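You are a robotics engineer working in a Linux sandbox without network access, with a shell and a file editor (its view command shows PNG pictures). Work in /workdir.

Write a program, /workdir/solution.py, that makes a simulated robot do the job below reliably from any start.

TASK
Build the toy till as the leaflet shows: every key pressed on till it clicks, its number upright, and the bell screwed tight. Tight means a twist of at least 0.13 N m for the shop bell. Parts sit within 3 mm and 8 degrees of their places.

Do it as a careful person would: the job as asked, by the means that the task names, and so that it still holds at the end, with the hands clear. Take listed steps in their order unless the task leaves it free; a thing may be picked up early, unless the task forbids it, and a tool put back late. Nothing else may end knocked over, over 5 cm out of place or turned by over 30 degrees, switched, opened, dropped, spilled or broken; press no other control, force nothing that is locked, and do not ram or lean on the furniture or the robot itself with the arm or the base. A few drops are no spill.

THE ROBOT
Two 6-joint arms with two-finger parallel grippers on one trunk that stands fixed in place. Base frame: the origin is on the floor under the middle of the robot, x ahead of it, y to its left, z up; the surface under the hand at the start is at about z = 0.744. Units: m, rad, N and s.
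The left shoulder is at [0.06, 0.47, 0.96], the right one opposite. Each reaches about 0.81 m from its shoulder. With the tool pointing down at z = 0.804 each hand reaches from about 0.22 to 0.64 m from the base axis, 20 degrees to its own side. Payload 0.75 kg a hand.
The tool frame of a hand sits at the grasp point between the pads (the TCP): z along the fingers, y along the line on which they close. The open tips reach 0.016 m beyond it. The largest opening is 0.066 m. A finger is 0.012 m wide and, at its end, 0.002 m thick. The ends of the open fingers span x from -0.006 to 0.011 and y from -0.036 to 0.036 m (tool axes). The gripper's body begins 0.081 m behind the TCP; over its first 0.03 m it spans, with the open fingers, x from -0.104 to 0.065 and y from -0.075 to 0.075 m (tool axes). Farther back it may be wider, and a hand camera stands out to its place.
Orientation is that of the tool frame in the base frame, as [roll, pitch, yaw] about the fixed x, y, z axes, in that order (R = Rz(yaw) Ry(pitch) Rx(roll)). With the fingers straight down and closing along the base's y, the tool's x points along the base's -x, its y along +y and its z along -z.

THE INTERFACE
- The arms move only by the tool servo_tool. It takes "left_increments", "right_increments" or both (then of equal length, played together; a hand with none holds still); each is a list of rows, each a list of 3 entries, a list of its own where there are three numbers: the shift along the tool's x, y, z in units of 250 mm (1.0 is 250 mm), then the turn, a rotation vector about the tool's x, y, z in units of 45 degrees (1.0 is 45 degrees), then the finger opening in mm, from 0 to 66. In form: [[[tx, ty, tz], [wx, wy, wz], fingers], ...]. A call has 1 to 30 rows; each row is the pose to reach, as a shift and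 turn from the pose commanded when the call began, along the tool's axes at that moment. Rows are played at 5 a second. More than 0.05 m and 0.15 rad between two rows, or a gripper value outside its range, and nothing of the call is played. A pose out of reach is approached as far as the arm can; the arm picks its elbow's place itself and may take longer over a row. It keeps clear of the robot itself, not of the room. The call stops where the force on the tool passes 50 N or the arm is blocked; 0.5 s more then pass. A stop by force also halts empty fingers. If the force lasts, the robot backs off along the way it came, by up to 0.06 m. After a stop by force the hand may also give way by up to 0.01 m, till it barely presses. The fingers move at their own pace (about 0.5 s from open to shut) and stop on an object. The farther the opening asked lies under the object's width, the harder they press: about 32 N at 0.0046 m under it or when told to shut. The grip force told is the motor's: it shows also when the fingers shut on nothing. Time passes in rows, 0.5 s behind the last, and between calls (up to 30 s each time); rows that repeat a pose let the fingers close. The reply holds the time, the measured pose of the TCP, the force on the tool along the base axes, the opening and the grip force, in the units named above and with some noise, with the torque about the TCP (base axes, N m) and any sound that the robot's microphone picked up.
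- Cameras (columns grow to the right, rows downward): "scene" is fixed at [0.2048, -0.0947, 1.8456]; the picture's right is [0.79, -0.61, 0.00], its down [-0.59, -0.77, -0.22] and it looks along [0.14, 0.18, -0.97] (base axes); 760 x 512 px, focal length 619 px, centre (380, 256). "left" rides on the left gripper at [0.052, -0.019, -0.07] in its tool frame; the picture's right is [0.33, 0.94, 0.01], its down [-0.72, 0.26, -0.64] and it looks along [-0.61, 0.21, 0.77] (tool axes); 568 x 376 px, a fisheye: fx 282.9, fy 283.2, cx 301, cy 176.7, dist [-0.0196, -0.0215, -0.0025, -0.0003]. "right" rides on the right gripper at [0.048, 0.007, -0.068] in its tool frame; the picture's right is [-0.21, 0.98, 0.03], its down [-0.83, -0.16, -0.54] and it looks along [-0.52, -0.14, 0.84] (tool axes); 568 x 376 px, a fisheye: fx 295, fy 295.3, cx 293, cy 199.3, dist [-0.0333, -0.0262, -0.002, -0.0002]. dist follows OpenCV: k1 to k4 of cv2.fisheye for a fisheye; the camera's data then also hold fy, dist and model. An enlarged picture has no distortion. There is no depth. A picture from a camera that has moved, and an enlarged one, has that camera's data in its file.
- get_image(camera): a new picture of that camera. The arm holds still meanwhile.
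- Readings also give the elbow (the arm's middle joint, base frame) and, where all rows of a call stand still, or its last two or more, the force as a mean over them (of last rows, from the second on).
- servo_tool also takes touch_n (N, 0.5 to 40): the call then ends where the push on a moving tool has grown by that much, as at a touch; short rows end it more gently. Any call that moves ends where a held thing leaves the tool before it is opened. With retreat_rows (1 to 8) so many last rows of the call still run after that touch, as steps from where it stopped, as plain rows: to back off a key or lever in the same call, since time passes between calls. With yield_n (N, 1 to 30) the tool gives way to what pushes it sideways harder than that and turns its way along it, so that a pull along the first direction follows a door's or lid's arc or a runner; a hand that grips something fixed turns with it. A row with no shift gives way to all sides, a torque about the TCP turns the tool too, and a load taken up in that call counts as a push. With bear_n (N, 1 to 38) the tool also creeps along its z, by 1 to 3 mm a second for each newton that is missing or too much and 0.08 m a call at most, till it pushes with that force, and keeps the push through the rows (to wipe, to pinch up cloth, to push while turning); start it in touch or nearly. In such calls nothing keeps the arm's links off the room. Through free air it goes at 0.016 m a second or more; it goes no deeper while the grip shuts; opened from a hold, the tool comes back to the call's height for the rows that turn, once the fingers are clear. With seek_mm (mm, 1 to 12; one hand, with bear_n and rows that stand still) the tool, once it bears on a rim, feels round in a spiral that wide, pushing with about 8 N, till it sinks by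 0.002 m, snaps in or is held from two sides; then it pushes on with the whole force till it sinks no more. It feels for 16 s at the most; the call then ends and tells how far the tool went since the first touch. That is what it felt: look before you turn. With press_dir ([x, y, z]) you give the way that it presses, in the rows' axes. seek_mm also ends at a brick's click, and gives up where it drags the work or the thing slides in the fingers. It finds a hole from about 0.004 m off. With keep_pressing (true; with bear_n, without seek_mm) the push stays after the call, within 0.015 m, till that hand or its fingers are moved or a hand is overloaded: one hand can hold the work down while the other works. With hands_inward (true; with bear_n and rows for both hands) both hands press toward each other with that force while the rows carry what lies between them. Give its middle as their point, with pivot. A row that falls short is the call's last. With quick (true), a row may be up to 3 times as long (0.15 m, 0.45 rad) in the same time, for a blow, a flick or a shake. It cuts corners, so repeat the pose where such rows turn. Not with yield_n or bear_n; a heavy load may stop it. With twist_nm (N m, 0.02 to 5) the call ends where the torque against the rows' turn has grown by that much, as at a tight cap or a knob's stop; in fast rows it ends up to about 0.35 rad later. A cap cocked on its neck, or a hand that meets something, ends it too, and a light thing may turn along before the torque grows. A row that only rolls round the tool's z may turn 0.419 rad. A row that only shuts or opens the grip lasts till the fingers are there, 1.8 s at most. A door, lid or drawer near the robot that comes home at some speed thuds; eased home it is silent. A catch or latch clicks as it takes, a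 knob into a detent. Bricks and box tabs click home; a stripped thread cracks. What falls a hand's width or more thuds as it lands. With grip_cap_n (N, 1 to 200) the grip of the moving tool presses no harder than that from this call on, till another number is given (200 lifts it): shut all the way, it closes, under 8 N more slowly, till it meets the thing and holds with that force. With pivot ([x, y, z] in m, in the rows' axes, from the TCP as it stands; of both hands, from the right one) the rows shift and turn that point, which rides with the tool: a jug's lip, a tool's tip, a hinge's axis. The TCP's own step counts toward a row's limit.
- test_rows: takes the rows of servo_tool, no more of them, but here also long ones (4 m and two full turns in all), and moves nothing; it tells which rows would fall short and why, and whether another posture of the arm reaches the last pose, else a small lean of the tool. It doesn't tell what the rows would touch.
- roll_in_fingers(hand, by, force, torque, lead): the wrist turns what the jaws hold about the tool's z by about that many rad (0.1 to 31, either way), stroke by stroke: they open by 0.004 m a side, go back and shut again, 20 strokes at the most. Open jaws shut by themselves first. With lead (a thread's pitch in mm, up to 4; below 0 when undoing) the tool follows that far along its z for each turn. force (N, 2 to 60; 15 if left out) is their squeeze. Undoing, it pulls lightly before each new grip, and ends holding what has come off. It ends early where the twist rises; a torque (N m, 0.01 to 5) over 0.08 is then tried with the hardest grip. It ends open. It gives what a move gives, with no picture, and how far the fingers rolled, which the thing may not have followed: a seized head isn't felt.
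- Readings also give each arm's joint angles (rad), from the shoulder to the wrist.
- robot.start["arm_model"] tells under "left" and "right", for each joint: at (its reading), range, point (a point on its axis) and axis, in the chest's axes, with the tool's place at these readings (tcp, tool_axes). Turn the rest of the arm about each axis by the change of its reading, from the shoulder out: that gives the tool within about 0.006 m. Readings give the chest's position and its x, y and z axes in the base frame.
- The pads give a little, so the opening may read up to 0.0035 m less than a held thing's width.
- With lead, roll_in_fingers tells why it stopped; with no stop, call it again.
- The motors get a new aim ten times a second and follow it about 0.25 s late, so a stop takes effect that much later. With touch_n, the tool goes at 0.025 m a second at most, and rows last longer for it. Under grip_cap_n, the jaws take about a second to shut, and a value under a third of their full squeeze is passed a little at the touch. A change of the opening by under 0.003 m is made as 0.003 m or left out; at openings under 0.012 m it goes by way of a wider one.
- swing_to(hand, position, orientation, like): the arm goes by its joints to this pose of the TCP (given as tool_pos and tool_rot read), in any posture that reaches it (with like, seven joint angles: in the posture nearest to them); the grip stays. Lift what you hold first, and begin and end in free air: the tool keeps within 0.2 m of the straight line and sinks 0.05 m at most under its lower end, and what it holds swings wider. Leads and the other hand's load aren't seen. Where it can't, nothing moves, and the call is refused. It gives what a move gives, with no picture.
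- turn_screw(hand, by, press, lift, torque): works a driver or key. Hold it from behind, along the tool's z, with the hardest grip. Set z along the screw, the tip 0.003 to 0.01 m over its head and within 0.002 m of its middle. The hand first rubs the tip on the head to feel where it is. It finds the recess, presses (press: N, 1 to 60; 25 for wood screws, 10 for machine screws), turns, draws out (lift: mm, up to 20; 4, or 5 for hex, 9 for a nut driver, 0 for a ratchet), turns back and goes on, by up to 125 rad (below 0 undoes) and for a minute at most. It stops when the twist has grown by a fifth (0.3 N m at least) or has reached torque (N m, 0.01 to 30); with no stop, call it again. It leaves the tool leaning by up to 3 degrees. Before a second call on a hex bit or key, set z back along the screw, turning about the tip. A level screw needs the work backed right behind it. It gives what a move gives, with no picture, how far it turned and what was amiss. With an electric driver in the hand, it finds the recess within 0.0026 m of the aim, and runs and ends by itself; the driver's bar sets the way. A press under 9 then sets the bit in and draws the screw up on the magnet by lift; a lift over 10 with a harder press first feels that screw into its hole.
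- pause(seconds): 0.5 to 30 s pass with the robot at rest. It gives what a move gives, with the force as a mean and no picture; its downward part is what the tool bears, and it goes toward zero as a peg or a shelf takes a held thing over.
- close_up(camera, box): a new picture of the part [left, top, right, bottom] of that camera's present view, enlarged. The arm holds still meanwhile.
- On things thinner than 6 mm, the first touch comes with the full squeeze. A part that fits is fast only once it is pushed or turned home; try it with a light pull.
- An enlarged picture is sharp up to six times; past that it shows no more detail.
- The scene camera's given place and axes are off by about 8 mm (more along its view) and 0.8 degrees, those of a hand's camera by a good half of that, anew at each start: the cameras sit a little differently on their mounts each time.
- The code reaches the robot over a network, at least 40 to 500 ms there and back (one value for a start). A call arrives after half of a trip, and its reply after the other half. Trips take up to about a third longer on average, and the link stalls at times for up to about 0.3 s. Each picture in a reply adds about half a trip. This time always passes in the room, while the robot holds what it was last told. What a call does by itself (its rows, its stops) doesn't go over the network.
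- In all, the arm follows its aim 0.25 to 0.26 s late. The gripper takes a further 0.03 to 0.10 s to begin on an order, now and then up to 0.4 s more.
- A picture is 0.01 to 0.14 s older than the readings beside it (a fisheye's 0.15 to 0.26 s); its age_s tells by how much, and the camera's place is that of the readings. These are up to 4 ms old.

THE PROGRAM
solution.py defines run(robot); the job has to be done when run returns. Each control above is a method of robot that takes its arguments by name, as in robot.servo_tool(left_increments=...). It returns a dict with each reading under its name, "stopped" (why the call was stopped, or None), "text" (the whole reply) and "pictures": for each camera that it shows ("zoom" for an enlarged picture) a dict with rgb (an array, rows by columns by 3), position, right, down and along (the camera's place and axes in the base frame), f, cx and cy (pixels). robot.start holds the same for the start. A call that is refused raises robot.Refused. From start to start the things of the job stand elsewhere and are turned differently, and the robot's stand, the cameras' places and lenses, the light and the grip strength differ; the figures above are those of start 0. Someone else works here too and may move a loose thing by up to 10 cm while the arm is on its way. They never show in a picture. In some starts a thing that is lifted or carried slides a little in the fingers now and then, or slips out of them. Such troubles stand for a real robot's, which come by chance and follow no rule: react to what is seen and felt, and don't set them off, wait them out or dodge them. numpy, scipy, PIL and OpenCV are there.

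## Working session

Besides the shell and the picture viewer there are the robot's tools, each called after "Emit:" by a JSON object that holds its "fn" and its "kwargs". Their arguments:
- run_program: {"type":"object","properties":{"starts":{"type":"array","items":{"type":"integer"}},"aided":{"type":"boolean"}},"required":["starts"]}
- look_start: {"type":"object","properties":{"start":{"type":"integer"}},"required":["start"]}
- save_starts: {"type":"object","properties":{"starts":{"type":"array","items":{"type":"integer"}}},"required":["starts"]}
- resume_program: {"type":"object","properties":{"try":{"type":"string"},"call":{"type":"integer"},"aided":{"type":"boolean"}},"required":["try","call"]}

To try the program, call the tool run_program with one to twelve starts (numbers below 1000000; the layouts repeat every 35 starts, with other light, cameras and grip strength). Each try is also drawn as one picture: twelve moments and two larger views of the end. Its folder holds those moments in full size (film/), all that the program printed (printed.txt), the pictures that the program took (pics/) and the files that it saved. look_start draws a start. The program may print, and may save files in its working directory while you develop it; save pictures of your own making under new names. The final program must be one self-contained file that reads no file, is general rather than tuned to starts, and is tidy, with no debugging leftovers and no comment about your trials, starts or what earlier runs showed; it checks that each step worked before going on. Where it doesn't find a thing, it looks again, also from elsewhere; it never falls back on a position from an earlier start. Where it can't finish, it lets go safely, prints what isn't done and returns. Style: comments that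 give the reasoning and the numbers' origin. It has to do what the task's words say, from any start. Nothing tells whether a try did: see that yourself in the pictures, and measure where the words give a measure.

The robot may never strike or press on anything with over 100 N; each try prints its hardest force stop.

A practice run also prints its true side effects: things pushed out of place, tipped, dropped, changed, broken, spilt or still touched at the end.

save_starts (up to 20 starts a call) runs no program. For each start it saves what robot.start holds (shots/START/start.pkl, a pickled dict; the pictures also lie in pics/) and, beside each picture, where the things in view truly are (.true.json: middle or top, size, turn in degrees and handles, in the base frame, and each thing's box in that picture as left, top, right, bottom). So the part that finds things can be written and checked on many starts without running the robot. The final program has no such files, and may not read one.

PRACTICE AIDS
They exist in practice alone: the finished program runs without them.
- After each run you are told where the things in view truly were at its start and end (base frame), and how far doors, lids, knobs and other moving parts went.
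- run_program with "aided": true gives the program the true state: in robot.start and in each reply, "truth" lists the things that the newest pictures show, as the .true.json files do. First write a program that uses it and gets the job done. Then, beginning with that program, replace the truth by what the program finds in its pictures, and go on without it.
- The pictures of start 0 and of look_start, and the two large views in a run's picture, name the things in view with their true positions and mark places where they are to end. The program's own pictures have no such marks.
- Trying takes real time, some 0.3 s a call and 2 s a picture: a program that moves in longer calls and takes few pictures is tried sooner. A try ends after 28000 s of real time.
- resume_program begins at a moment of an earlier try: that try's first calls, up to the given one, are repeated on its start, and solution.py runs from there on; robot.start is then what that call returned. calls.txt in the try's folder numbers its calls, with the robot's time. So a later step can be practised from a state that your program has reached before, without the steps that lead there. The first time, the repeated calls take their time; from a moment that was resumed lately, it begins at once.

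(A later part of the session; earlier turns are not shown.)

```bash
cd /workdir && sed -n 1,55p src/b_models.py; cat src/c_vision.py src/e_arm.py
```

```text
# ---------------------------------------------------------------- the kit's shapes

# What tells a colour from its surroundings: weights on the step in log red, green and blue
# across its outline, and a weight on the step's size for colours that may be lighter or darker.
LOOKS = {
    "red": (2, -2, 0, 0), "cream": (-2, 2, 0, 0), "dark": (-2.5, 0, 0, 0), "shade": (-2, -2, 0, 0),
    "blue": (-2, 0, 2, 0), "yellow": (0, 2, -2, 0), "green": (-2.5, 2.5, 0, 0), "wood": (3, 0, -3, 0),
    "brown": (0, 0, 0, 3), "grey": (0, 0, 0, 7), "chrome": (0, 0, 0, 10),
}


class Solid:
    """A convex piece of a shape, from points in mm. Without a look it only hides or is in the way."""

    def __init__(self, look, *rings, edges=True):
        self.look, self.edges, self.points = look, edges, np.vstack(rings) * MM
        self.planes = np.unique(ConvexHull(self.points).equations.round(7), axis=0)
        self.middle = (self.points.min(0) + self.points.max(0)) / 2
        self.radius = norm(self.points - self.middle).max()

    def resized(self, scale):
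        return Solid(self.look, self.points * scale / MM, edges=self.edges)

    def moved(self, T, edges=True):
        return Solid(self.look, apply(T, self.points) / MM, edges=self.edges and edges)


def ring(width, depth, z, radius=0.0, x=0.0, y=0.0):
    """A level rectangle with rounded corners."""
    arc = np.linspace(0, np.pi / 2, 4 if radius else 1)
    return np.array([(x + sx * (width / 2 + radius * (np.cos(a) - 1)), y + sy * (depth / 2 + radius * (np.sin(a) - 1)), z)
                     for sx in (1, -1) for sy in (1, -1) for a in arc])


def circle(radius, at, axis=2, middle=(0, 0, 0), count=32):
    a = np.arange(count) * 2 * np.pi / count
    return np.roll(np.c_[radius * np.cos(a), radius * np.sin(a), np.full(count, at)], axis + 1, 1) + middle


def block(look, width, depth, low, high, radius=0.0, x=0.0, y=0.0, edges=True, bevel=0.0):
    top = ring(width - 2 * bevel, depth - 2 * bevel, high, max(radius - bevel, 0), x, y)
    return Solid(look, ring(width, depth, low, radius, x, y), ring(width, depth, high - bevel, radius, x, y), top, edges=edges)


def lathed(look, profile, axis=2, middle=(0, 0, 0), edges=True):
    """A round solid from (radius, place along the axis) pairs."""
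    count = 32 if max(profile)[0] > 10 else 16
    return Solid(look, *[circle(radius, at, axis, middle, count) for radius, at in profile], edges=edges)


def edge_points(solids, spacing=8 * MM):
    """Points along the edges of solids, for telling what they would touch."""
    ends = np.vstack([s.points[ConvexHull(s.points).simplices[:, [0, 1, 1, 2, 2, 0]].reshape(-1, 2)] for s in solids])


# ---------------------------------------------------------------- fitting shapes to pictures

class Picture:
    """An enlarged (so undistorted) picture, with the best estimate of its camera's pose."""

    def __init__(self, data, camera_pose, fingers=()):
        self.rgb, self.pose, self.fingers = data["rgb"], camera_pose, list(fingers)
        self.f, self.centre = data["f"], np.array([data["cx"], data["cy"]]) - 0.5
        self.size = np.array(self.rgb.shape[1::-1])
        # In logarithms, light and colour cast drop out of the step across an edge.
        self.log = np.log(cv2.GaussianBlur(self.rgb.astype(np.float32), (0, 0), 0.7) + 12)
        self.blurs = {}

    def blurred(self, sigma):
        if sigma not in self.blurs:
            self.blurs[sigma] = cv2.GaussianBlur(self.log, (0, 0), sigma)
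        return self.blurs[sigma]

    def forget(self):
        """Drops the image and keeps its geometry."""
        self.rgb = self.log = self.blurs = None

    def pixels(self, points):
        """Pixels of points given in the camera's frame."""
        return points[..., :2] / np.maximum(points[..., 2:], MM) * self.f + self.centre

    def rays(self, pixels):
        flat = (pixels - self.centre) / self.f
        return np.concatenate([flat, np.ones_like(flat[..., :1])], -1)

    def inside(self, pixels, margin=0):
        return np.all((pixels >= margin) & (pixels <= self.size - 1 - margin), -1)


def sample(image, pixels):
    flat = pixels.reshape(pixels.shape[0], -1, 2).astype(np.float32)
    out = cv2.remap(image, flat, None, cv2.INTER_LINEAR, borderMode=cv2.BORDER_REPLICATE)
    return out.reshape(pixels.shape[:-1] + image.shape[2:])


def first_hits(rays, bodies):
    """Depth and number of the first solid on each camera ray; bodies are (solids, pose)."""
    depth, which, count = np.full(len(rays), np.inf), np.full(len(rays), -1), 0
    for solids, T in bodies:
        origin, ways = inv(T)[:3, 3], rays @ T[:3, :3]
        along = unit(ways)
        for solid in solids:
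            to = solid.middle - origin
            near = np.flatnonzero(to @ to - (along @ to) ** 2 < solid.radius ** 2)
            if len(near):
                rate = ways[near] @ solid.planes[:, :3].T + 1e-15
                t = -(solid.planes[:, :3] @ origin + solid.planes[:, 3]) / rate
                enter, leave = np.where(rate < 0, t, 0).max(1), np.where(rate > 0, t, np.inf).min(1)
                hit = (enter < leave) & (enter < depth[near])
                depth[near[hit]], which[near[hit]] = enter[hit], count
            count += 1
    return depth, which


def before_camera(points, T):
    """The corners of a convex solid at pose T, cut off 1 cm before the camera."""
    depth = apply(T, points)[:, 2] - 0.01
    front, back = depth > 0, depth <= 0
    share = depth[front, None] / (depth[front, None] - depth[back])
    cuts = points[front, None] + share[..., None] * (points[back] - points[front, None])
    return np.vstack([points[front], cuts.reshape(-1, 3)])


def outline(pic, body, others, spacing):
    """Points on the visible outlines of a body's solids: model points, picture normals, owners."""
    solids, T = body
    points, normals, owners = [np.zeros((0, 3))], [np.zeros((0, 2))], [np.zeros(0, int)]
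    for k, solid in enumerate(solids):
        model = before_camera(solid.points, T)
        if solid.look is None or len(model) < 4:
            continue
        corners = apply(T, model)
        px = pic.pixels(corners)
        a = cv2.convexHull(px.astype(np.float32), returnPoints=False)[:, 0]
        b = np.roll(a, -1)
        length = norm(px[b] - px[a]) + 1e-9
        ends = np.cumsum(length)
        at = np.arange(spacing / 2, min(ends[-1], 4000 * spacing), spacing)
        side = np.searchsorted(ends, at)
        a, b, share = a[side], b[side], 1 - (ends[side] - at) / length[side]
        share = share * corners[a, 2] / (share * corners[a, 2] + (1 - share) * corners[b, 2])
        points.append(model[a] + share[:, None] * (model[b] - model[a]))
        normals.append((px[b] - px[a])[:, ::-1] * [1, -1] / length[side, None])
        owners.append(np.full(len(at), k))
    points, normals, owners = np.vstack(points), np.vstack(normals), np.concatenate(owners)
    keep = pic.inside(pic.pixels(apply(T, points)), 4)
    points, normals, owners = points[keep], normals[keep], owners[keep]
    seen = apply(T, points)
    px, n = pic.pixels(seen), len(points)
    bodies = [body] + list(others)
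    depth, which = first_hits(pic.rays(np.vstack([px - 1.5 * normals, px + 3 * normals])), bodies)
    looks = np.array([s.look or "" for b in bodies for s in b[0]] + ["behind"])
    # An edge counts where its own colour lies inside, and outside another one that is no nearer.
    keep = (looks[which[:n]] == looks[owners]) & (looks[which[n:]] != looks[owners])
    keep &= depth[n:] > seen[:, 2] * (1 - 12 / pic.f) - MM
    keep &= np.array([s.edges for s in solids])[owners]
    return points[keep], normals[keep], owners[keep]


def edge_strength(step, weights):
    """How well colour steps (inside less outside) suit each point's look; 1 is a clear edge."""
    shape = (len(weights),) + (1,) * (step.ndim - 2)
    signed = np.sum(step * weights[:, :3].reshape(*shape, 3), -1)
    return signed + weights[:, 3].reshape(shape) * norm(step)


def best_shift(pic, px, normals, weights, reach):
    """The shift of the whole outline, up to reach pixels, that puts it on the clearest edges."""
    some = slice(None, None, max(1, len(px) // 160))
    px, normals, weights = px[some], normals[some], weights[some]
    grain = max(reach / 14, 1.5)
    log = pic.blurred(0.75 * 1.5 ** round(np.log(grain / 1.5) / np.log(1.5)))
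    line = np.arange(-round(reach / grain), round(reach / grain) + 1) * grain
    shifts = np.stack(np.meshgrid(line, line), -1).reshape(-1, 2)
    at, side = px[:, None] + shifts, grain * normals[:, None]
    strength = edge_strength(sample(log, at - side) - sample(log, at + side), weights)
    score = np.mean(np.clip(strength, -0.5, 1.5) * pic.inside(at), 0)
    score *= 1 - 0.15 * (norm(shifts) / reach) ** 2
    return shifts[score.argmax()], grain, score.max()


def edge_peaks(pic, px, normals, weights, reach):
    """Offsets and strengths of the edges met along each normal, within reach pixels."""
    line = np.arange(-reach - 3, reach + 4)
    at = px[:, None] + line[:, None] * normals[:, None]
    along = normals[:, None, ::-1] * [-1, 1]
    profile = sum(sample(pic.log, at + k * along) for k in (-1.5, 0, 1.5)) / 3
    step = (profile[:, :-4] + profile[:, 1:-3] - profile[:, 3:-1] - profile[:, 4:]) / 2
    strength = edge_strength(step, weights)
    a, b, c = strength[:, :-2], strength[:, 1:-1], strength[:, 2:]
    peak = (b >= a) & (b > c) & (b > 0.35) & pic.inside(at[:, 3:-3], 2)
    offsets = line[3:-3] + np.clip(0.5 * (a - c) / np.minimum(a - 2 * b + c, -1e-9), -0.5, 0.5)
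    return offsets, np.where(peak, np.minimum(b, 1.5), 0)


class Fit:
    """A shape's pose in the camera's frame, the share of its outline found, and how sure the pose is."""

    def __init__(self, T, share=0.0, information=np.zeros((6, 6)), found=None):
        self.T, self.share, self.information, self.found = T, share, information, found


def belief(spread, axes=np.eye(3)):
    """A prior from standard deviations of shift and turn in a frame in which the shape has these axes."""
    both = np.kron(np.eye(2), axes[:3, :3])
    return both.T @ np.diag(1 / np.square(spread)) @ both


def fit_shape(pic, solids, guess, prior, reach, others=(), slack=0.25 * MM):
    """Moves the guessed pose till the shape's outlines lie on the picture's edges.

    prior: how sure the guess is (inverse covariance of shift and turn in the shape's axes);
    reach: how far off the guess may be, across the view; others: bodies that may hide it.
    """
    T = guess
    spacing = np.clip(len(outline(pic, (solids, T), others, 6)[0]) / 6, 2, 6)          # in pixels; closer on a small outline
    points, normals, owners = outline(pic, (solids, T), others, spacing)
    if len(points) < 12:
        return Fit(guess)
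    looks = np.array([LOOKS.get(s.look, (0, 0, 0, 0)) for s in solids])
    seen = apply(T, points)
    per_m = pic.f / np.median(seen[:, 2])
    fine = max(slack * per_m, 0.7)
    shift, grain, _ = best_shift(pic, pic.pixels(seen), normals, looks[owners], reach * per_m)
    T = shifted(T, np.r_[shift / per_m, 0])
    wide = max(2.5 * grain, 4 * fine)
    for widths in ([wide, wide, wide * 0.7], np.geomspace(wide * 0.6, 1.5 * fine, 4), [1.5 * fine, fine, fine]):
        points, normals, owners = outline(pic, (solids, T), others, spacing)
        if len(points) < 12:
            return Fit(guess)
        start = pic.pixels(apply(T, points))
        offsets, strengths = edge_peaks(pic, start, normals, looks[owners], int(2.5 * widths[0]) + 1)
        rows = np.arange(len(points))
        for width in widths:
            seen = apply(T, points)
            misses = offsets - np.sum((pic.pixels(seen) - start) * normals, 1)[:, None]
            merit = strengths * np.exp(-0.5 * (misses / (1.5 * width)) ** 2)
            best = merit.argmax(1)
            miss, weight = misses[rows, best], np.minimum(merit[rows, best], 1)
            slope = np.c_[normals, -np.sum(normals * seen[:, :2], 1) / seen[:, 2]] * pic.f / seen[:, 2:]
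            slope = slope @ T[:3, :3]
            J = np.c_[slope, np.cross(points, slope)]
            # Neighbouring points err alike, so about four of them count as one reading.
            Jw = J * (weight / (4 * width * fine))[:, None]
            information = Jw.T @ J
            T = nudge(T, np.linalg.solve(information + prior, Jw.T @ miss + prior @ step_to(T, guess)))
    good = (strengths[rows, best] > 0) & (np.abs(miss) < 2 * fine)
    found = points, normals, owners, start + offsets[rows, best, None] * normals, good
    return Fit(T, good.mean(), information, found)


# ---------------------------------------------------------------- moving an arm

OPEN = 66 * MM
REST = np.array([0, -0.35, 1.95, 0, 1.35, 0])        # folded up over its own side, clear of the other arm
STIFFNESS = np.array([43, 265, 227, 78, 37, 20])     # of the joints, in N m per rad
DOWN = np.diag([-1.0, 1, -1])        # fingers down, camera on the robot's side


class Arm:
    """Drives one arm in joint space. q is where the motors are; adding the offsets gives the true angles."""

    def __init__(self, robot, hand):
        self.robot, self.hand, self.chain = robot, hand, Chain(robot.start, hand)
        self.heard, self.other = "", None            # the sounds of its calls; the other arm
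        self.read(robot.start)
        self.aim, self.aim_known, self.opening = self.q.copy(), False, OPEN
        self.part = self.held = None                 # what it holds, and that part's pose in the tool's frame
        self.span, self.origin = 0.0, None           # the fingers' gap when they took it, and where it lay
        self.load = 0.0                              # the weight borne, in N
        # A joint rests short of its aim by sag * lever + friction * direction + drift (rad); all are learnt on the way.
        self.habit = np.array([[0, 5, 0], [42, 12, 0], [38, 6.5, 0], [0, 2.7, 0], [0, 2.2, 0], [0, 3.5, 0]]) * 1e-3
        self.doubt = np.array([np.diag([s, f, 0]) for s, f in zip([0, 12, 12, 10, 10, 0], [2, 4, 3, 1.5, 1.5, 2])]) ** 2 * 1e-6

    def read(self, reply):
        self.reply = reply
        self.q = self.chain.ik_many(told_pose(reply, self.hand)[None])[0][0]
        self.gap = reply[self.hand + "_finger_gap"]
        self.heard += "".join(line for line in reply["text"].splitlines() if line.startswith("heard"))
        return reply

    @property
    def angles(self):
        return self.q + self.chain.offsets

    @property
    def tool(self):
        return self.chain.fk(self.angles)

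    @property
    def holding(self):
        return self.part is not None and self.gap > self.span / 2

    def hull(self, opening):
        """Points on the fingers, the gripper and its camera, in the tool's frame."""
        finger = FINGER_POINTS + [0, opening / 2, 0]
        return np.vstack([finger, finger * [1, -1, 1], GRIPPER_POINTS, CAMERA_POINTS + self.chain.mount[:3, 3]])

    def near(self, T):
        """Joint angles for the pose; where it is out of reach, for one drawn back toward the rest pose."""
        step = step_to(T, self.chain.fk(np.r_[self.chain.ik_many(T[None])[0][0, 0], REST[1:]])) * [1, 1, 1, 0, 0, 0]
        angles, ok = self.chain.ik_many(np.array([nudge(T, step * s) for s in np.linspace(0, 0.5, 26)]), -4 * MM)
        return angles[ok.argmax()].clip(LOW - 0.02, HIGH + 0.02)

    def strain(self, poses, spare):
        """How ill each tool pose suits the arm: 0 is easy; infinite where it, or 4 cm over it, is out of reach."""
        q, ok = self.chain.ik_many(poses, spare)
        above = poses.copy()
        above[:, 2, 3] += 0.04
        ok &= self.chain.ik_many(above, spare - 2 * MM)[1]
        straightness = (0.48 / np.maximum(q[:, 2] - self.chain.crank, 0.1)) ** 4          # a stretched arm aims badly
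        return np.where(ok, np.sum(((2 * q - LOW - HIGH) / (HIGH - LOW)) ** 6, 1) * 0.5 + 0.02 * q[:, 5] ** 2 + straightness, np.inf)

    def levers(self, q):
        """How fast the arm's weight, taken to sit in the wrist, rises with each joint (m per rad)."""
        return self.chain.jacobian(q, apply(self.chain.fk(q), [0, 0, -0.13]))[2]

    def lead(self, q, direction):
        lead = self.habit[:, 0] * self.levers(q) + self.habit[:, 1] * direction + self.habit[:, 2]
        return lead + self.load * self.chain.jacobian(q)[2] / STIFFNESS if self.load else lead

    def beyond(self, force):
        """How far past their angles the soft joints must be aimed for the fingertips to press with this force."""
        return self.chain.jacobian(self.angles, apply(self.tool, FINGERTIP))[:3].T @ force / STIFFNESS

    def learn(self, direction):
        """One step of a Kalman filter for each joint that has moved freely in a known direction."""
        features = np.c_[self.levers(self.q), direction, np.ones(6)]
        fading = np.array([1, 1, 0.85])
        for j in np.flatnonzero(np.abs(direction) > 0.99):
            self.habit[j] *= fading
            self.doubt[j] = self.doubt[j] * np.outer(fading, fading) + np.diag([0.0003, 0.0002, 0.0016]) ** 2
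            gain = self.doubt[j] @ features[j]
            gain /= features[j] @ gain + 0.003 ** 2
            self.habit[j] += gain * np.clip(self.aim[j] - self.q[j] - self.habit[j] @ features[j], -0.012, 0.012)
            self.doubt[j] -= np.outer(gain, features[j] @ self.doubt[j])

    def rows(self, aims):
        back = inv(self.chain.fk(self.aim))
        steps = [back @ self.chain.fk(aim) for aim in aims]
        return [[list(D[:3, 3] / 0.25), list(turn_of(D) / (45 * DEG)), float(self.opening / MM)] for D in steps]

    def play(self, aims, **options):
        """Sends joint aims as rows, in calls that turn less than half a turn. Tells why it stopped, if it did."""
        pairs, aims = zip([self.aim, *aims], aims), []
        for a, b in pairs:                           # a row may go 0.05 m and 0.15 rad, a quick one three times as far
            step = step_to(self.chain.fk(a), self.chain.fk(b)) / (3 if options.get("quick") else 1)
            aims += list(np.linspace(a, b, 2 + int(max(norm(step[:3]) / 0.045, norm(step[3:]) / 0.14)))[1:])
        while aims:
            turned = np.cumsum(np.abs(np.diff([self.aim] + aims[:30], axis=0)).sum(1))
            count = max(1, np.searchsorted(turned, 3.0))
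            part, aims = aims[:count], aims[count:]
            reply = self.read(self.robot.servo_tool(**{self.hand + "_increments": self.rows(part)}, **options))
            self.aim = np.array(part[-1])
            self.aim_known &= "out of reach" not in reply["text"]
            if reply["stopped"]:
                self.lose_aim()
                return reply["stopped"]
        return None

    def lose_aim(self):
        """After a stop the robot has changed both arms' aims by itself; the next swing sets one anew."""
        for arm in (self, self.other):
            arm.aim, arm.aim_known = arm.q + arm.lead(arm.q, 0), False

    def check(self, stopped):
        if stopped:
            raise Trouble(f"the {self.hand} arm was stopped: {stopped}")

    def swing(self, angles):
        q = angles - self.chain.offsets
        aim = q + self.lead(q, np.clip((q - self.q) / 0.005, -1, 1))
        T = self.chain.fk(aim)
        try:
            reply = self.read(self.robot.swing_to(
                hand=self.hand, position=list(T[:3, 3]), like=list(np.insert(aim * self.chain.sign, 2, 0)),
                orientation=list(Rotation.from_matrix(T[:3, :3]).as_euler("xyz"))))
        except self.robot.Refused:
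            self.check(self.follow([[angles]], 0.1))
            return
        self.aim, self.aim_known = aim, True
        if reply["stopped"]:
            self.lose_aim()

    def paced(self, qs, speed):
        """Motor angles, row by row, along a path: at up to speed m/s, easing in and out, and resting at its end."""
        tools = [self.chain.fk(q) for q in qs]
        steps = np.array([step_to(A, B) for A, B in zip(tools, tools[1:])])
        turned = np.maximum(norm(steps[:, 3:]), np.abs(np.diff(qs, axis=0)).max(1))
        way = np.r_[0, np.cumsum(np.maximum(norm(steps[:, :3]), 0.18 * turned) + 1e-9)]
        count = int(np.ceil(way[-1] / (0.2 * speed))) + 2
        pace = np.minimum(1, np.minimum(np.arange(1, count + 1) / 2, (np.arange(count, 0, -1) - 0.5) / 3))
        marks = way[-1] * np.r_[np.cumsum(pace) / pace.sum(), 1]
        return np.array([np.interp(marks, way, column) for column in qs.T]).T

    def follow(self, legs, speed=0.3, learn=True, push=None, **options):
        """Goes along legs, each a list of true joint angles, leading sag and friction.

        With push, a force in N, the fingertips then press with that force for a moment and ease off again.
        """
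        aims, first, last, direction = [], self.q, self.q, np.zeros(6)
        for leg in legs:
            first, qs = last, np.vstack([last, leg - self.chain.offsets])
            if leg is legs[-1] or np.ptp(qs, axis=0).max() > 0.005:
                for q in self.paced(qs, speed):
                    direction, last = np.clip(direction + (q - last) / 0.002, -1, 1), q
                    aims.append(q + self.lead(q, direction))
        if push is not None:
            aims += [aims[-1] + self.beyond(push) * share for share in (0.35, 0.7, 1, 1, 0.4, 0, 0)]
        stopped = self.play(aims, quick=speed > 0.1, **options)
        if learn and push is None and not stopped and self.aim_known and not self.load:
            self.learn(direction * (np.abs(last - first) > 0.015))
        return stopped

    def line(self, T, speed=0.1, **options):
        """Takes the tool straight to the true pose T."""
        step = step_to(self.tool, T)
        shares = np.linspace(0, 1, 2 + int(norm(step[:3]) / 0.01))[1:]
        angles, ok = self.chain.ik_many(np.array([nudge(self.tool, step * s) for s in shares]), -4 * MM)
        if not ok.all():
            raise Trouble(f"the {self.hand} hand can't reach that far")
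        return self.follow([angles], speed, **options)

    def rise(self, by, speed=0.08):
        """Draws the tool straight up, as far as the arm's reach allows."""
        self.check(self.follow([[self.near(raised(self.tool, dz)) for dz in np.linspace(0, by, 6)[1:]]], speed))

    def trim(self, T):
        """One small move of those joints that are off the true pose T; the others rest in the middle of their friction."""
        miss = self.chain.ik_many(T[None])[0][0] - self.angles
        effect = np.abs(miss) * np.maximum(norm(self.chain.jacobian(self.q)[:3].T), 0.05)
        direction = np.sign(miss) * (effect > 0.4 * MM)
        aim = self.q + miss * np.abs(direction) + self.lead(self.q, direction)
        self.check(self.play([self.aim + (aim - self.aim) * s for s in (0.65, 1, 1)]))
        self.learn(direction)

    def grip(self, opening, rows=1, **options):
        self.opening = float(np.clip(opening, 0, OPEN))
        return self.play([self.aim] * rows, **options)

    def fingers(self):
        """The fingers as bodies in the camera's frame."""
        return [(FINGERS[side], inv(self.chain.mount) @ pose([0, side * self.gap / 2, 0])) for side in (1, -1)]

    def look(self, points):
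        """An enlarged picture that holds these points of the room, as far as the camera sees them."""
        lens, size = self.chain.lens, np.array(self.chain.frame_size)
        seen = apply(inv(self.tool @ self.chain.mount), points)
        angle = np.minimum(np.arctan2(norm(seen[:, :2]), seen[:, 2]), 52 * DEG)
        bent = angle * (1 + angle[:, None] ** [2, 4, 6, 8] @ lens["dist"])
        px = unit(seen[:, :2] + 1e-9) * bent[:, None] * lens["f"] + [lens["cx"], lens["cy"]]
        low, high = np.clip(px.min(0), 0, size - 60), np.clip(px.max(0), 60, size)
        box = [int(v) for v in (*low, *np.maximum(high, low + 60))]
        data = self.robot.close_up(camera=self.hand, box=box)["pictures"]["zoom"]
        self.q = self.chain.ik_many((told_camera(data) @ inv(self.chain.told_mount))[None])[0][0]
        return Picture(data, self.tool @ self.chain.mount, self.fingers())

    def look_at(self, point, radius):
        camera = self.tool @ self.chain.mount
        across = np.linalg.svd([point - camera[:3, 3]])[2][1:]
        return self.look(point + circle(radius, 0, count=12)[:, :2] @ across)
```

```bash
cd /workdir && cat src/f_find.py
```

```text
# ---------------------------------------------------------------- finding things

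def on_level(pic, pixels, z):
    """Where the pixels' rays meet the level z."""
    rays = pic.rays(np.asarray(pixels, float)) @ pic.pose[:3, :3].T
    return pic.pose[:3, 3] + rays * (z - pic.pose[2, 3]) / np.minimum(rays[..., 2:], -0.05)


def blobs(mask, least):
    """Outlines of the mask's patches of at least so many pixels, largest first."""
    found = cv2.findContours(mask.astype(np.uint8), cv2.RETR_EXTERNAL, cv2.CHAIN_APPROX_SIMPLE)[0]
    return sorted((c[:, 0] for c in found if cv2.contourArea(c) >= least), key=cv2.contourArea, reverse=True)


def find_till(pic, table, solids=TILL):
    """Looks for the till anywhere in a picture: tries each large red patch, turned each of four ways."""
    best = Fit(None)
    for patch in blobs(pic.log[..., 0] - pic.log[..., 1] > 0.65, 1500)[:2]:
        middle, sides, angle = cv2.minAreaRect(on_level(pic, patch, table + 0.04)[:, :2].astype(np.float32))
        if not 0.1 < min(sides) < 0.3:
            continue
        for quarter in range(4):
            T = inv(pic.pose) @ pose([*middle, table], Rz((angle + 90 * quarter) * DEG))
            for reach, slack in ((0.04, 3 * MM), (0.015, MM), (0.004, 0.4 * MM)):
                fit = fit_shape(pic, solids, T, belief([0.03] * 3 + [0.07, 0.07, 0.2]), reach, pic.fingers, slack)
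                T = fit.T
            best = max(best, fit, key=lambda f: f.share)
    return best


SURE = 0.75                                          # a sighting that scores this needs no second one
LIKELY = 0.6                                         # one that scores this is the part, though its marks may be out of sight
GREY, RED, BLUE, GREEN, YELLOW, TAN = range(6)
# What each colour may look like: in some light, brass and copper can't be told from wood.
TINTS = {"grey": [GREY], "chrome": [GREY], "blue": [BLUE], "green": [GREEN], "yellow": [YELLOW],
         "wood": [YELLOW, TAN], "brown": [YELLOW, TAN]}


def tints_of(pic, logs):
    """Sorts log colours into tints. The picture's grey things, which are mostly table, set the white balance."""
    tint = (pic.log - pic.log[..., 1:2])[::8, ::8].reshape(-1, 3)
    greys = tint[(norm(tint) < 0.2) & (pic.log[::8, ::8, 1].ravel() > 4.3)]
    r, g, b = np.moveaxis(logs - (np.median(greys, 0) if len(greys) > 200 else 0), -1, 0)
    return np.select([(r - g > 0.72) & (g - b < 0.3), (b - r > 0.35) & (b - g > 0.12), (g - r > 0.25) & (g > b),
                      (g - b > 0.55) & (g - b > 1.8 * (r - g)), (r - g > 0.32) | (r - b > 0.25)], [RED, BLUE, GREEN, YELLOW, TAN], GREY)


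class Overview:
    """A wide picture, shrunk to about 1.2 mm a pixel and sorted into bare table and patches of colour."""

    def __init__(self, pic, table):
        self.pic, self.table = pic, table
        distance = apply(inv(pic.pose), on_level(pic, pic.size / 2, table))[2]
        self.step = max(1, round(1.2 * MM * pic.f / distance))
        self.per_m = pic.f / distance / self.step
        log = pic.blurred(0.7 * self.step)[::self.step, ::self.step]
        self.tints = tints_of(pic, log)
        ground = on_level(pic, np.indices(log.shape[:2])[::-1].transpose(1, 2, 0) * self.step, table)
        light = log.mean(2)
        slope = np.hypot(*np.gradient(light))
        self.hidden = self.covered(pic.fingers, 3)
        # The table is the smooth grey that hangs together over a hand's breadth at least. The leaflet's
        # paper is lighter by 0.2 or more, and the robot's own plate darker by 0.6.
        smooth = (self.tints == GREY) & (slope < 0.02) & ~self.hidden
        count, labels = cv2.connectedComponents(cv2.erode(smooth.astype(np.uint8), np.ones((3, 3))), connectivity=4)
        areas = np.bincount(labels.ravel(), minlength=count)
        shades = np.bincount(labels.ravel(), light.ravel(), count) / np.maximum(areas, 1)
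        central = smooth & (np.abs(ground[..., 0] - 0.45) < 0.19) & (np.abs(ground[..., 1]) < 0.55)
        usual = np.median(light[central if central.sum() > 200 else ~self.hidden])
        wide = (areas > (0.05 * self.per_m) ** 2) & (shades < usual + 0.15) & (shades > usual - 0.5) & (np.arange(count) > 0)
        self.bare = cv2.dilate(wide[labels].astype(np.uint8), np.ones((3, 3))) > 0
        self.plain = self.bare | smooth & (light < usual)          # that, and the table in deep shade
        # White parts are grey too, but their tops are lighter than what lies round them.
        self.light = light - cv2.medianBlur(np.uint8(np.clip(100 * (light - 3.1), 0, 255)), 61) / 100 > 3.1 + 0.12
        self.stuff = ((self.tints == TAN) | (self.tints == GREY) & (light > usual + 0.1)) & ~self.bare & ~self.hidden

    def shows(self, mask, points):
        """Which of the room's points fall on the mask."""
        px = self.pic.pixels(apply(inv(self.pic.pose), points))
        index = np.clip(np.rint(px / self.step), 0, np.array(mask.shape[::-1]) - 1).astype(int)
        return mask[index[:, 1], index[:, 0]] & self.pic.inside(px)

    def covered(self, bodies, margin):
        """The pixels that bodies in the camera's frame cover."""
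        mask = np.zeros(self.tints.shape, np.uint8)
        for solids, T in bodies:
            for solid in solids:
                px = np.clip(self.pic.pixels(apply(T, solid.points)) / self.step, -3e4, 3e4)
                cv2.fillConvexPoly(mask, cv2.convexHull(px.round().astype(np.int32)), 1)
        return cv2.dilate(mask, np.ones((2 * margin + 1,) * 2)) > 0

    def patches(self, colour, known):
        """The patches of a colour that lie on the table and that no known body explains: (pixel, length in m)."""
        explained = self.covered(known, 2)
        mask = np.isin(self.tints, TINTS[colour]) & ~self.bare & ~self.hidden & ~explained
        if colour == "grey":
            mask = cv2.morphologyEx(np.uint8(mask & self.light), cv2.MORPH_CLOSE, np.ones((5, 5)))
        width = 2
        if colour == "chrome":                       # a mirror has any tint and lightness: all that is sure is its size
            mask, width = ~self.bare & ~self.hidden & ~explained & (self.tints != TAN), round(0.024 * self.per_m)
            mask = cv2.morphologyEx(np.uint8(mask), cv2.MORPH_CLOSE, np.ones((7, 7)))
        mask = cv2.morphologyEx(np.uint8(mask), cv2.MORPH_OPEN, cv2.getStructuringElement(cv2.MORPH_ELLIPSE, (width, width)))
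        for blob in blobs(mask, (5 * MM * self.per_m) ** 2):
            middle, sides, _ = cv2.minAreaRect(blob)
            around = middle + circle(max(sides) / 2 + 0.025 * self.per_m, 0)[None, :, :2]
            pixel = np.array(middle) * self.step
            point = on_level(self.pic, pixel, self.table + 0.015)
            if sample(np.float32(self.plain | explained), around).mean() > 0.2 and in_reach(point):
                yield pixel, max(sides) * self.step * apply(inv(self.pic.pose), point)[2] / self.pic.f

    def unexplained(self, known):
        """Pixels, 2 cm apart, on anything at all that has table beside it and that no known body explains."""
        pitch = round(0.02 * self.per_m)
        other = cv2.blur(np.float32(~self.plain & ~self.hidden & ~self.covered(known, 3)), (pitch, pitch)) > 0.3
        beside = cv2.blur(np.float32(self.plain), (3 * pitch, 3 * pitch)) > 0.15
        pixels = np.argwhere((other & beside)[::pitch, ::pitch])[:, ::-1] * pitch * self.step
        return [pixel for pixel in pixels if in_reach(on_level(self.pic, pixel, self.table + 0.015))]


def in_reach(point):
    """Within 0.81 m of a shoulder, and ahead of the robot's own plate."""
    return point[0] > 0.15 and np.hypot(point[0] - 0.06, abs(point[1]) - 0.47) < 0.81


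def settle(pic, solids, T, others, reach, leaning=False):
    """Fits a shape that is at rest near pose T. Gives its pose and the share of its outline found.

    The cameras' tilt is good to 0.01 rad, and their height is better known than a small outline tells it;
    only a shape that may be leaning on something is given more freedom.
    """
    radius = max(norm(solid.points[:, :2]).max() for solid in solids)
    height, tilt = (3 * MM, 0.12) if leaning else (0.015 * radius, 0.01)
    for slack in (0.8 * MM if reach > 2 * MM else 0.3 * MM, 0.3 * MM):
        spread = max(reach, 3 * MM)
        prior = belief([spread, spread, height, tilt, tilt, min(spread / radius, 0.2)], T)
        fit = fit_shape(pic, solids, inv(pic.pose) @ T, prior, reach, others, slack)
        T, reach = pic.pose @ fit.T, 1.5 * MM
    return T, fit.share


def settle_lying(pic, part, T, others, reach, leaning=False):
    """settle, for a part that, unless it is leaning, can only have slid and turned on what it lies on."""
    F, share = settle(pic, part.solids, T, others, reach, leaning)
    R = Rz(yaw_of(F @ inv(T))) @ T[:3, :3]
    middle = on_level(pic, pic.pixels(apply(inv(pic.pose) @ F, part.middle)), apply(T, part.middle)[2])
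    return F if leaning else pose(middle - R @ part.middle, R), share


def locate(pic, part, pixel, reach, level, rests, others, leaning):
    """The best fit of a part that lies on a level, in any of these ways, about this pixel."""
    back, guesses = inv(pic.pose), []
    for rest, period in rests:
        for yaw in np.arange(0, period - 1e-3, 15 * DEG):
            T = pose([0, 0, level], Rz(yaw)) @ rest
            middle = apply(T, part.middle)
            T = shifted(T, on_level(pic, pixel, middle[2]) - middle)
            per_m = pic.f / (back @ T)[2, 3]
            points, normals, owners = outline(pic, (part.solids, back @ T), others, max(3, part.radius * per_m / 10))
            if len(points) >= 12:
                looks = np.array([LOOKS[part.solids[k].look] for k in owners])
                shift, _, score = best_shift(pic, pic.pixels(apply(back @ T, points)), normals, looks,
                                             max(reach, min(0.6 * part.radius, 0.03)) * per_m)
                guesses.append((score, shifted(T, on_level(pic, pixel + shift, middle[2]) - on_level(pic, pixel, middle[2]))))
    fits = [settle_lying(pic, part, T, others, 0.15 * part.radius, leaning) for _, T in sorted(guesses, key=lambda g: -g[0])[:3]]
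    return max(fits, key=lambda f: f[1], default=(None, 0))


def seen_on(pic, T, points, normal, others):
    """Log colours of points on a face of the body at T, and which of them the camera sees."""
    seen = apply(inv(pic.pose) @ T, points)
    facing = unit(pic.pose[:3, 3] - apply(T, points)) @ (T[:3, :3] @ normal) > 0.17
    clear = first_hits(seen / seen[:, 2:], others)[0] > seen[:, 2] - MM
    return sample(pic.log, pic.pixels(seen)[None])[0], facing & clear & pic.inside(pic.pixels(seen), 2)


def sign_match(pic, part, T, others):
    """How well the key's top at pose T shows its sign (1 is perfect, below 0 another sign); None where it can't be seen."""
    grid = (np.indices((42, 42))[::-1].reshape(2, -1).T - 20.5) / 2
    logs, visible = seen_on(pic, T, np.c_[grid, np.full(len(grid), 7.5)] * MM * part.scale, Z, others)
    if visible[np.abs(grid).max(1) < 8].mean() < 0.9:
        return None
    ink = np.exp(logs[:, 0]).reshape(42, 42) * (1 if part.colour in ("blue", "green") else -1)
    if ink[6:-6, 6:-6].std() < 0.08 * abs(ink.mean()):
        return 0.0

    def match(name, quarters=0):
        return cv2.matchTemplate(cv2.GaussianBlur(np.rot90(ink, quarters), (0, 0), 0.7), SIGNS[name], cv2.TM_CCOEFF_NORMED).max()

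    rivals = [match(name, k) for row in KEY_ROWS if part.name in row for name in row for k in range(4)]
    if match("socket") > max(rivals, default=1):
        return 0.0
    return match(part.name) if match(part.name) >= max(rivals, default=0) else -max(rivals, default=0)


def screen_match(pic, part, T, others):
    """How well the display at pose T shows a screen in front, none behind, and a hole below, none on top."""
    def face(points, normal):
        logs, visible = seen_on(pic, T, np.array(points) * MM * part.scale, normal, others)
        return logs[visible] if visible.mean() > 0.4 else None

    tests = []
    for side in (-1, 1):
        logs = face([(x, 12 * side, z) for z in (-6, 1, 8) for x in range(-28, 29, 4)], side * Y)
        if logs is not None:
            tests.append((np.median(logs[:, 2] - logs[:, 0]) < 0.25) == (side < 0))
        middle, beside = (face([(x, y, 20 * side) for x in (-d, d) for y in (-3, 3)], side * Z) for d in (3, 18))
        if middle is not None and beside is not None:
            tests.append((middle.mean() < beside.mean() - 0.2) == (side < 0))
    return 0.0 if not all(tests) else 1.0 if len(tests) == 2 else None


def knob_match(pic, part, T, others):
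    """Whether the drawer at pose T shows its blue knob in front, and none behind; None where neither end can be seen."""
    ends = apply(inv(pic.pose) @ T, np.array([(0, -70, 25), (0, 70, 25)]) * MM * part.scale)
    visible = first_hits(ends / ends[:, 2:], [(part.solids[:1], inv(pic.pose) @ T)] + others)[0] > ends[:, 2]
    visible &= pic.inside(pic.pixels(ends), 2)
    blue = tints_of(pic, sample(pic.blurred(3), pic.pixels(ends)[None])[0]) == BLUE
    return float(np.all((blue == [True, False])[visible])) if visible.any() else None


def inside_of(pic, part, T, others):
    """The visible pixels of a grid over the inner part of a body's picture, and their share of that grid."""
    body = inv(pic.pose) @ T
    solids = part.solids[:2 if part.name == "bell" else 1]
    px = pic.pixels(apply(body, np.vstack([solid.points for solid in solids])))
    grid = px.min(0) + np.ptp(px, axis=0) * np.indices((24, 24)).reshape(2, -1).T / 23
    grid = grid[first_hits(pic.rays(grid), [(solids, body)])[1] >= 0]
    grid = grid.mean(0) + 0.85 * (grid - grid.mean(0))
    which = first_hits(pic.rays(grid), [(solids, body)] + others)[1]
    visible = (which < len(solids)) & pic.inside(grid, 2)
    return grid[None, visible], visible.mean()


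def speckled(pic, pixels):
    """Whether there is no smooth place among the pixels. On the floor's speckles, any outline finds edges."""
    grain = cv2.blur(np.abs(pic.blurred(1.5) - pic.blurred(3))[..., 1], (11, 11))
    return np.percentile(sample(grain, pixels), 15) > 0.006


def judge(pic, part, T, share, others, expected=False):
    """Is the thing whose outline fits at T this part? Gives a score (0: no; up to 0.65: which way round isn't seen) and its pose."""
    pixels, in_view = inside_of(pic, part, T, others) if share > 0.6 else (None, 0)
    if in_view < 0.45:
        return 0.0, T
    logs = sample(pic.log, pixels)[0]
    coloured = np.isin(tints_of(pic, logs), TINTS[part.colour]).mean()
    mottle = np.ptp(np.percentile(logs[:, 1], [4, 96]))
    note("judge", part.name, T, share, in_view, coloured, mottle)
    # Chrome mirrors the lamps and the dark robot; the post and the roll are plain. Glare and shade can
    # spoil both signs, so where the part is expected, a good outline is enough.
    alike = coloured > 0.4 and {"bell": mottle > 0.6, "post": mottle < 0.85, "roll": mottle < 0.85}.get(part.name, True)
    if not (alike or expected and share > 0.8):
        return 0.0, T
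    by_outline = in_view * share ** 3 * (expected or share > 0.75)       # without marks, it takes nearly all of it to be sure
    by_outline *= not (part.colour in ("grey", "brown") and speckled(pic, pixels))
    if len(part.lookalikes) == 1:
        return by_outline, T
    # Of the turns with the same outline, take one whose marks are seen, else one that has them out of sight;
    # of equals, the first, which is T itself.
    marks = {"drawer": knob_match, "display": screen_match}.get(part.name, sign_match)
    matches = [marks(pic, part, T @ S, others) for S in part.lookalikes]
    best = int(np.argmax([(0.7 if match is None else match) - 1e-3 * k for k, match in enumerate(matches)]))
    if matches[best] is None:
        return 0.65 * by_outline * (min(match or 0 for match in matches) > -0.75), T @ part.lookalikes[best]
    return share * min(1, in_view + 0.25) * matches[best] * (matches[best] > 0.7), T @ part.lookalikes[best]


def identify(pic, point, length, level, candidates, others, fallen, leaning):
    """Which of the candidate parts lies about this point? Gives judge's verdict and the part."""
    pixel, fits, verdicts = pic.pixels(apply(inv(pic.pose), point)), {}, []
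    for part in candidates:
        if part.radius not in fits:                  # keys of one colour share a fit
            fits[part.radius] = locate(pic, part, pixel, abs(length / 2 - part.radius), level,
                                       part.rests if fallen else part.rests[:1], others, leaning)
        score, T = judge(pic, part, *fits[part.radius], others)
        verdicts.append((score * (fallen or score > 0 and T[2, 2] > 0.9), T, part))
    return max(verdicts, key=lambda v: v[0])


def coins_in_rack(pic, parts, T, others):
    """The coins seen in the slots of the rack at pose T, as (coin, score, pose). The slots are 47.5 mm apart.

    Against the rack's own wood, in whatever light, silver is bluer, and copper is redder than brass is.
    """
    def place(name, x):
        return T @ pose(np.array([x, 0, SLOTS[name][1] / 2 + 4]) * MM * rack.scale)

    rack, steps = parts["rack"], {}
    wood, visible = seen_on(pic, T, np.array([(x, y, 13) for x in (-70, -24, 24, 70) for y in (-15, 15)]) * MM * rack.scale, Z, others)
    others = others + [(rack.solids, inv(pic.pose) @ T)]
    for x in (-47.5, 0, 47.5):
        pixels, in_view = inside_of(pic, parts["brown"], place("brown", x), others)
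        if in_view > 0.6 and visible.sum() > 3:
            steps[x] = np.median(sample(pic.log, pixels)[0], 0) - np.median(wood[visible], 0)
    redness = {x: r - g - 0.15 * (g - b) for x, (r, g, b) in steps.items() if r > -0.6 and r - b > 0.12}
    names = {x: "silver" for x, (r, g, b) in steps.items() if r > -0.6 and b - r > 0.15}
    names.update({x: "brown" if red > (np.mean([*redness.values()]) if len(redness) == 2 else 0.14) else "gold" for x, red in redness.items()})
    for x, name in names.items():
        fit = fit_shape(pic, parts[name].solids, inv(pic.pose) @ place(name, x),
                        belief([2 * MM, 0.7 * MM, 0.5 * MM, 0.05, 0.001, 0.02]), 2 * MM, others, 0.3 * MM)
        note("coin", name, steps[x], fit.share)
        if fit.share > 0.6:
            yield parts[name], fit.share, pic.pose @ fit.T
```

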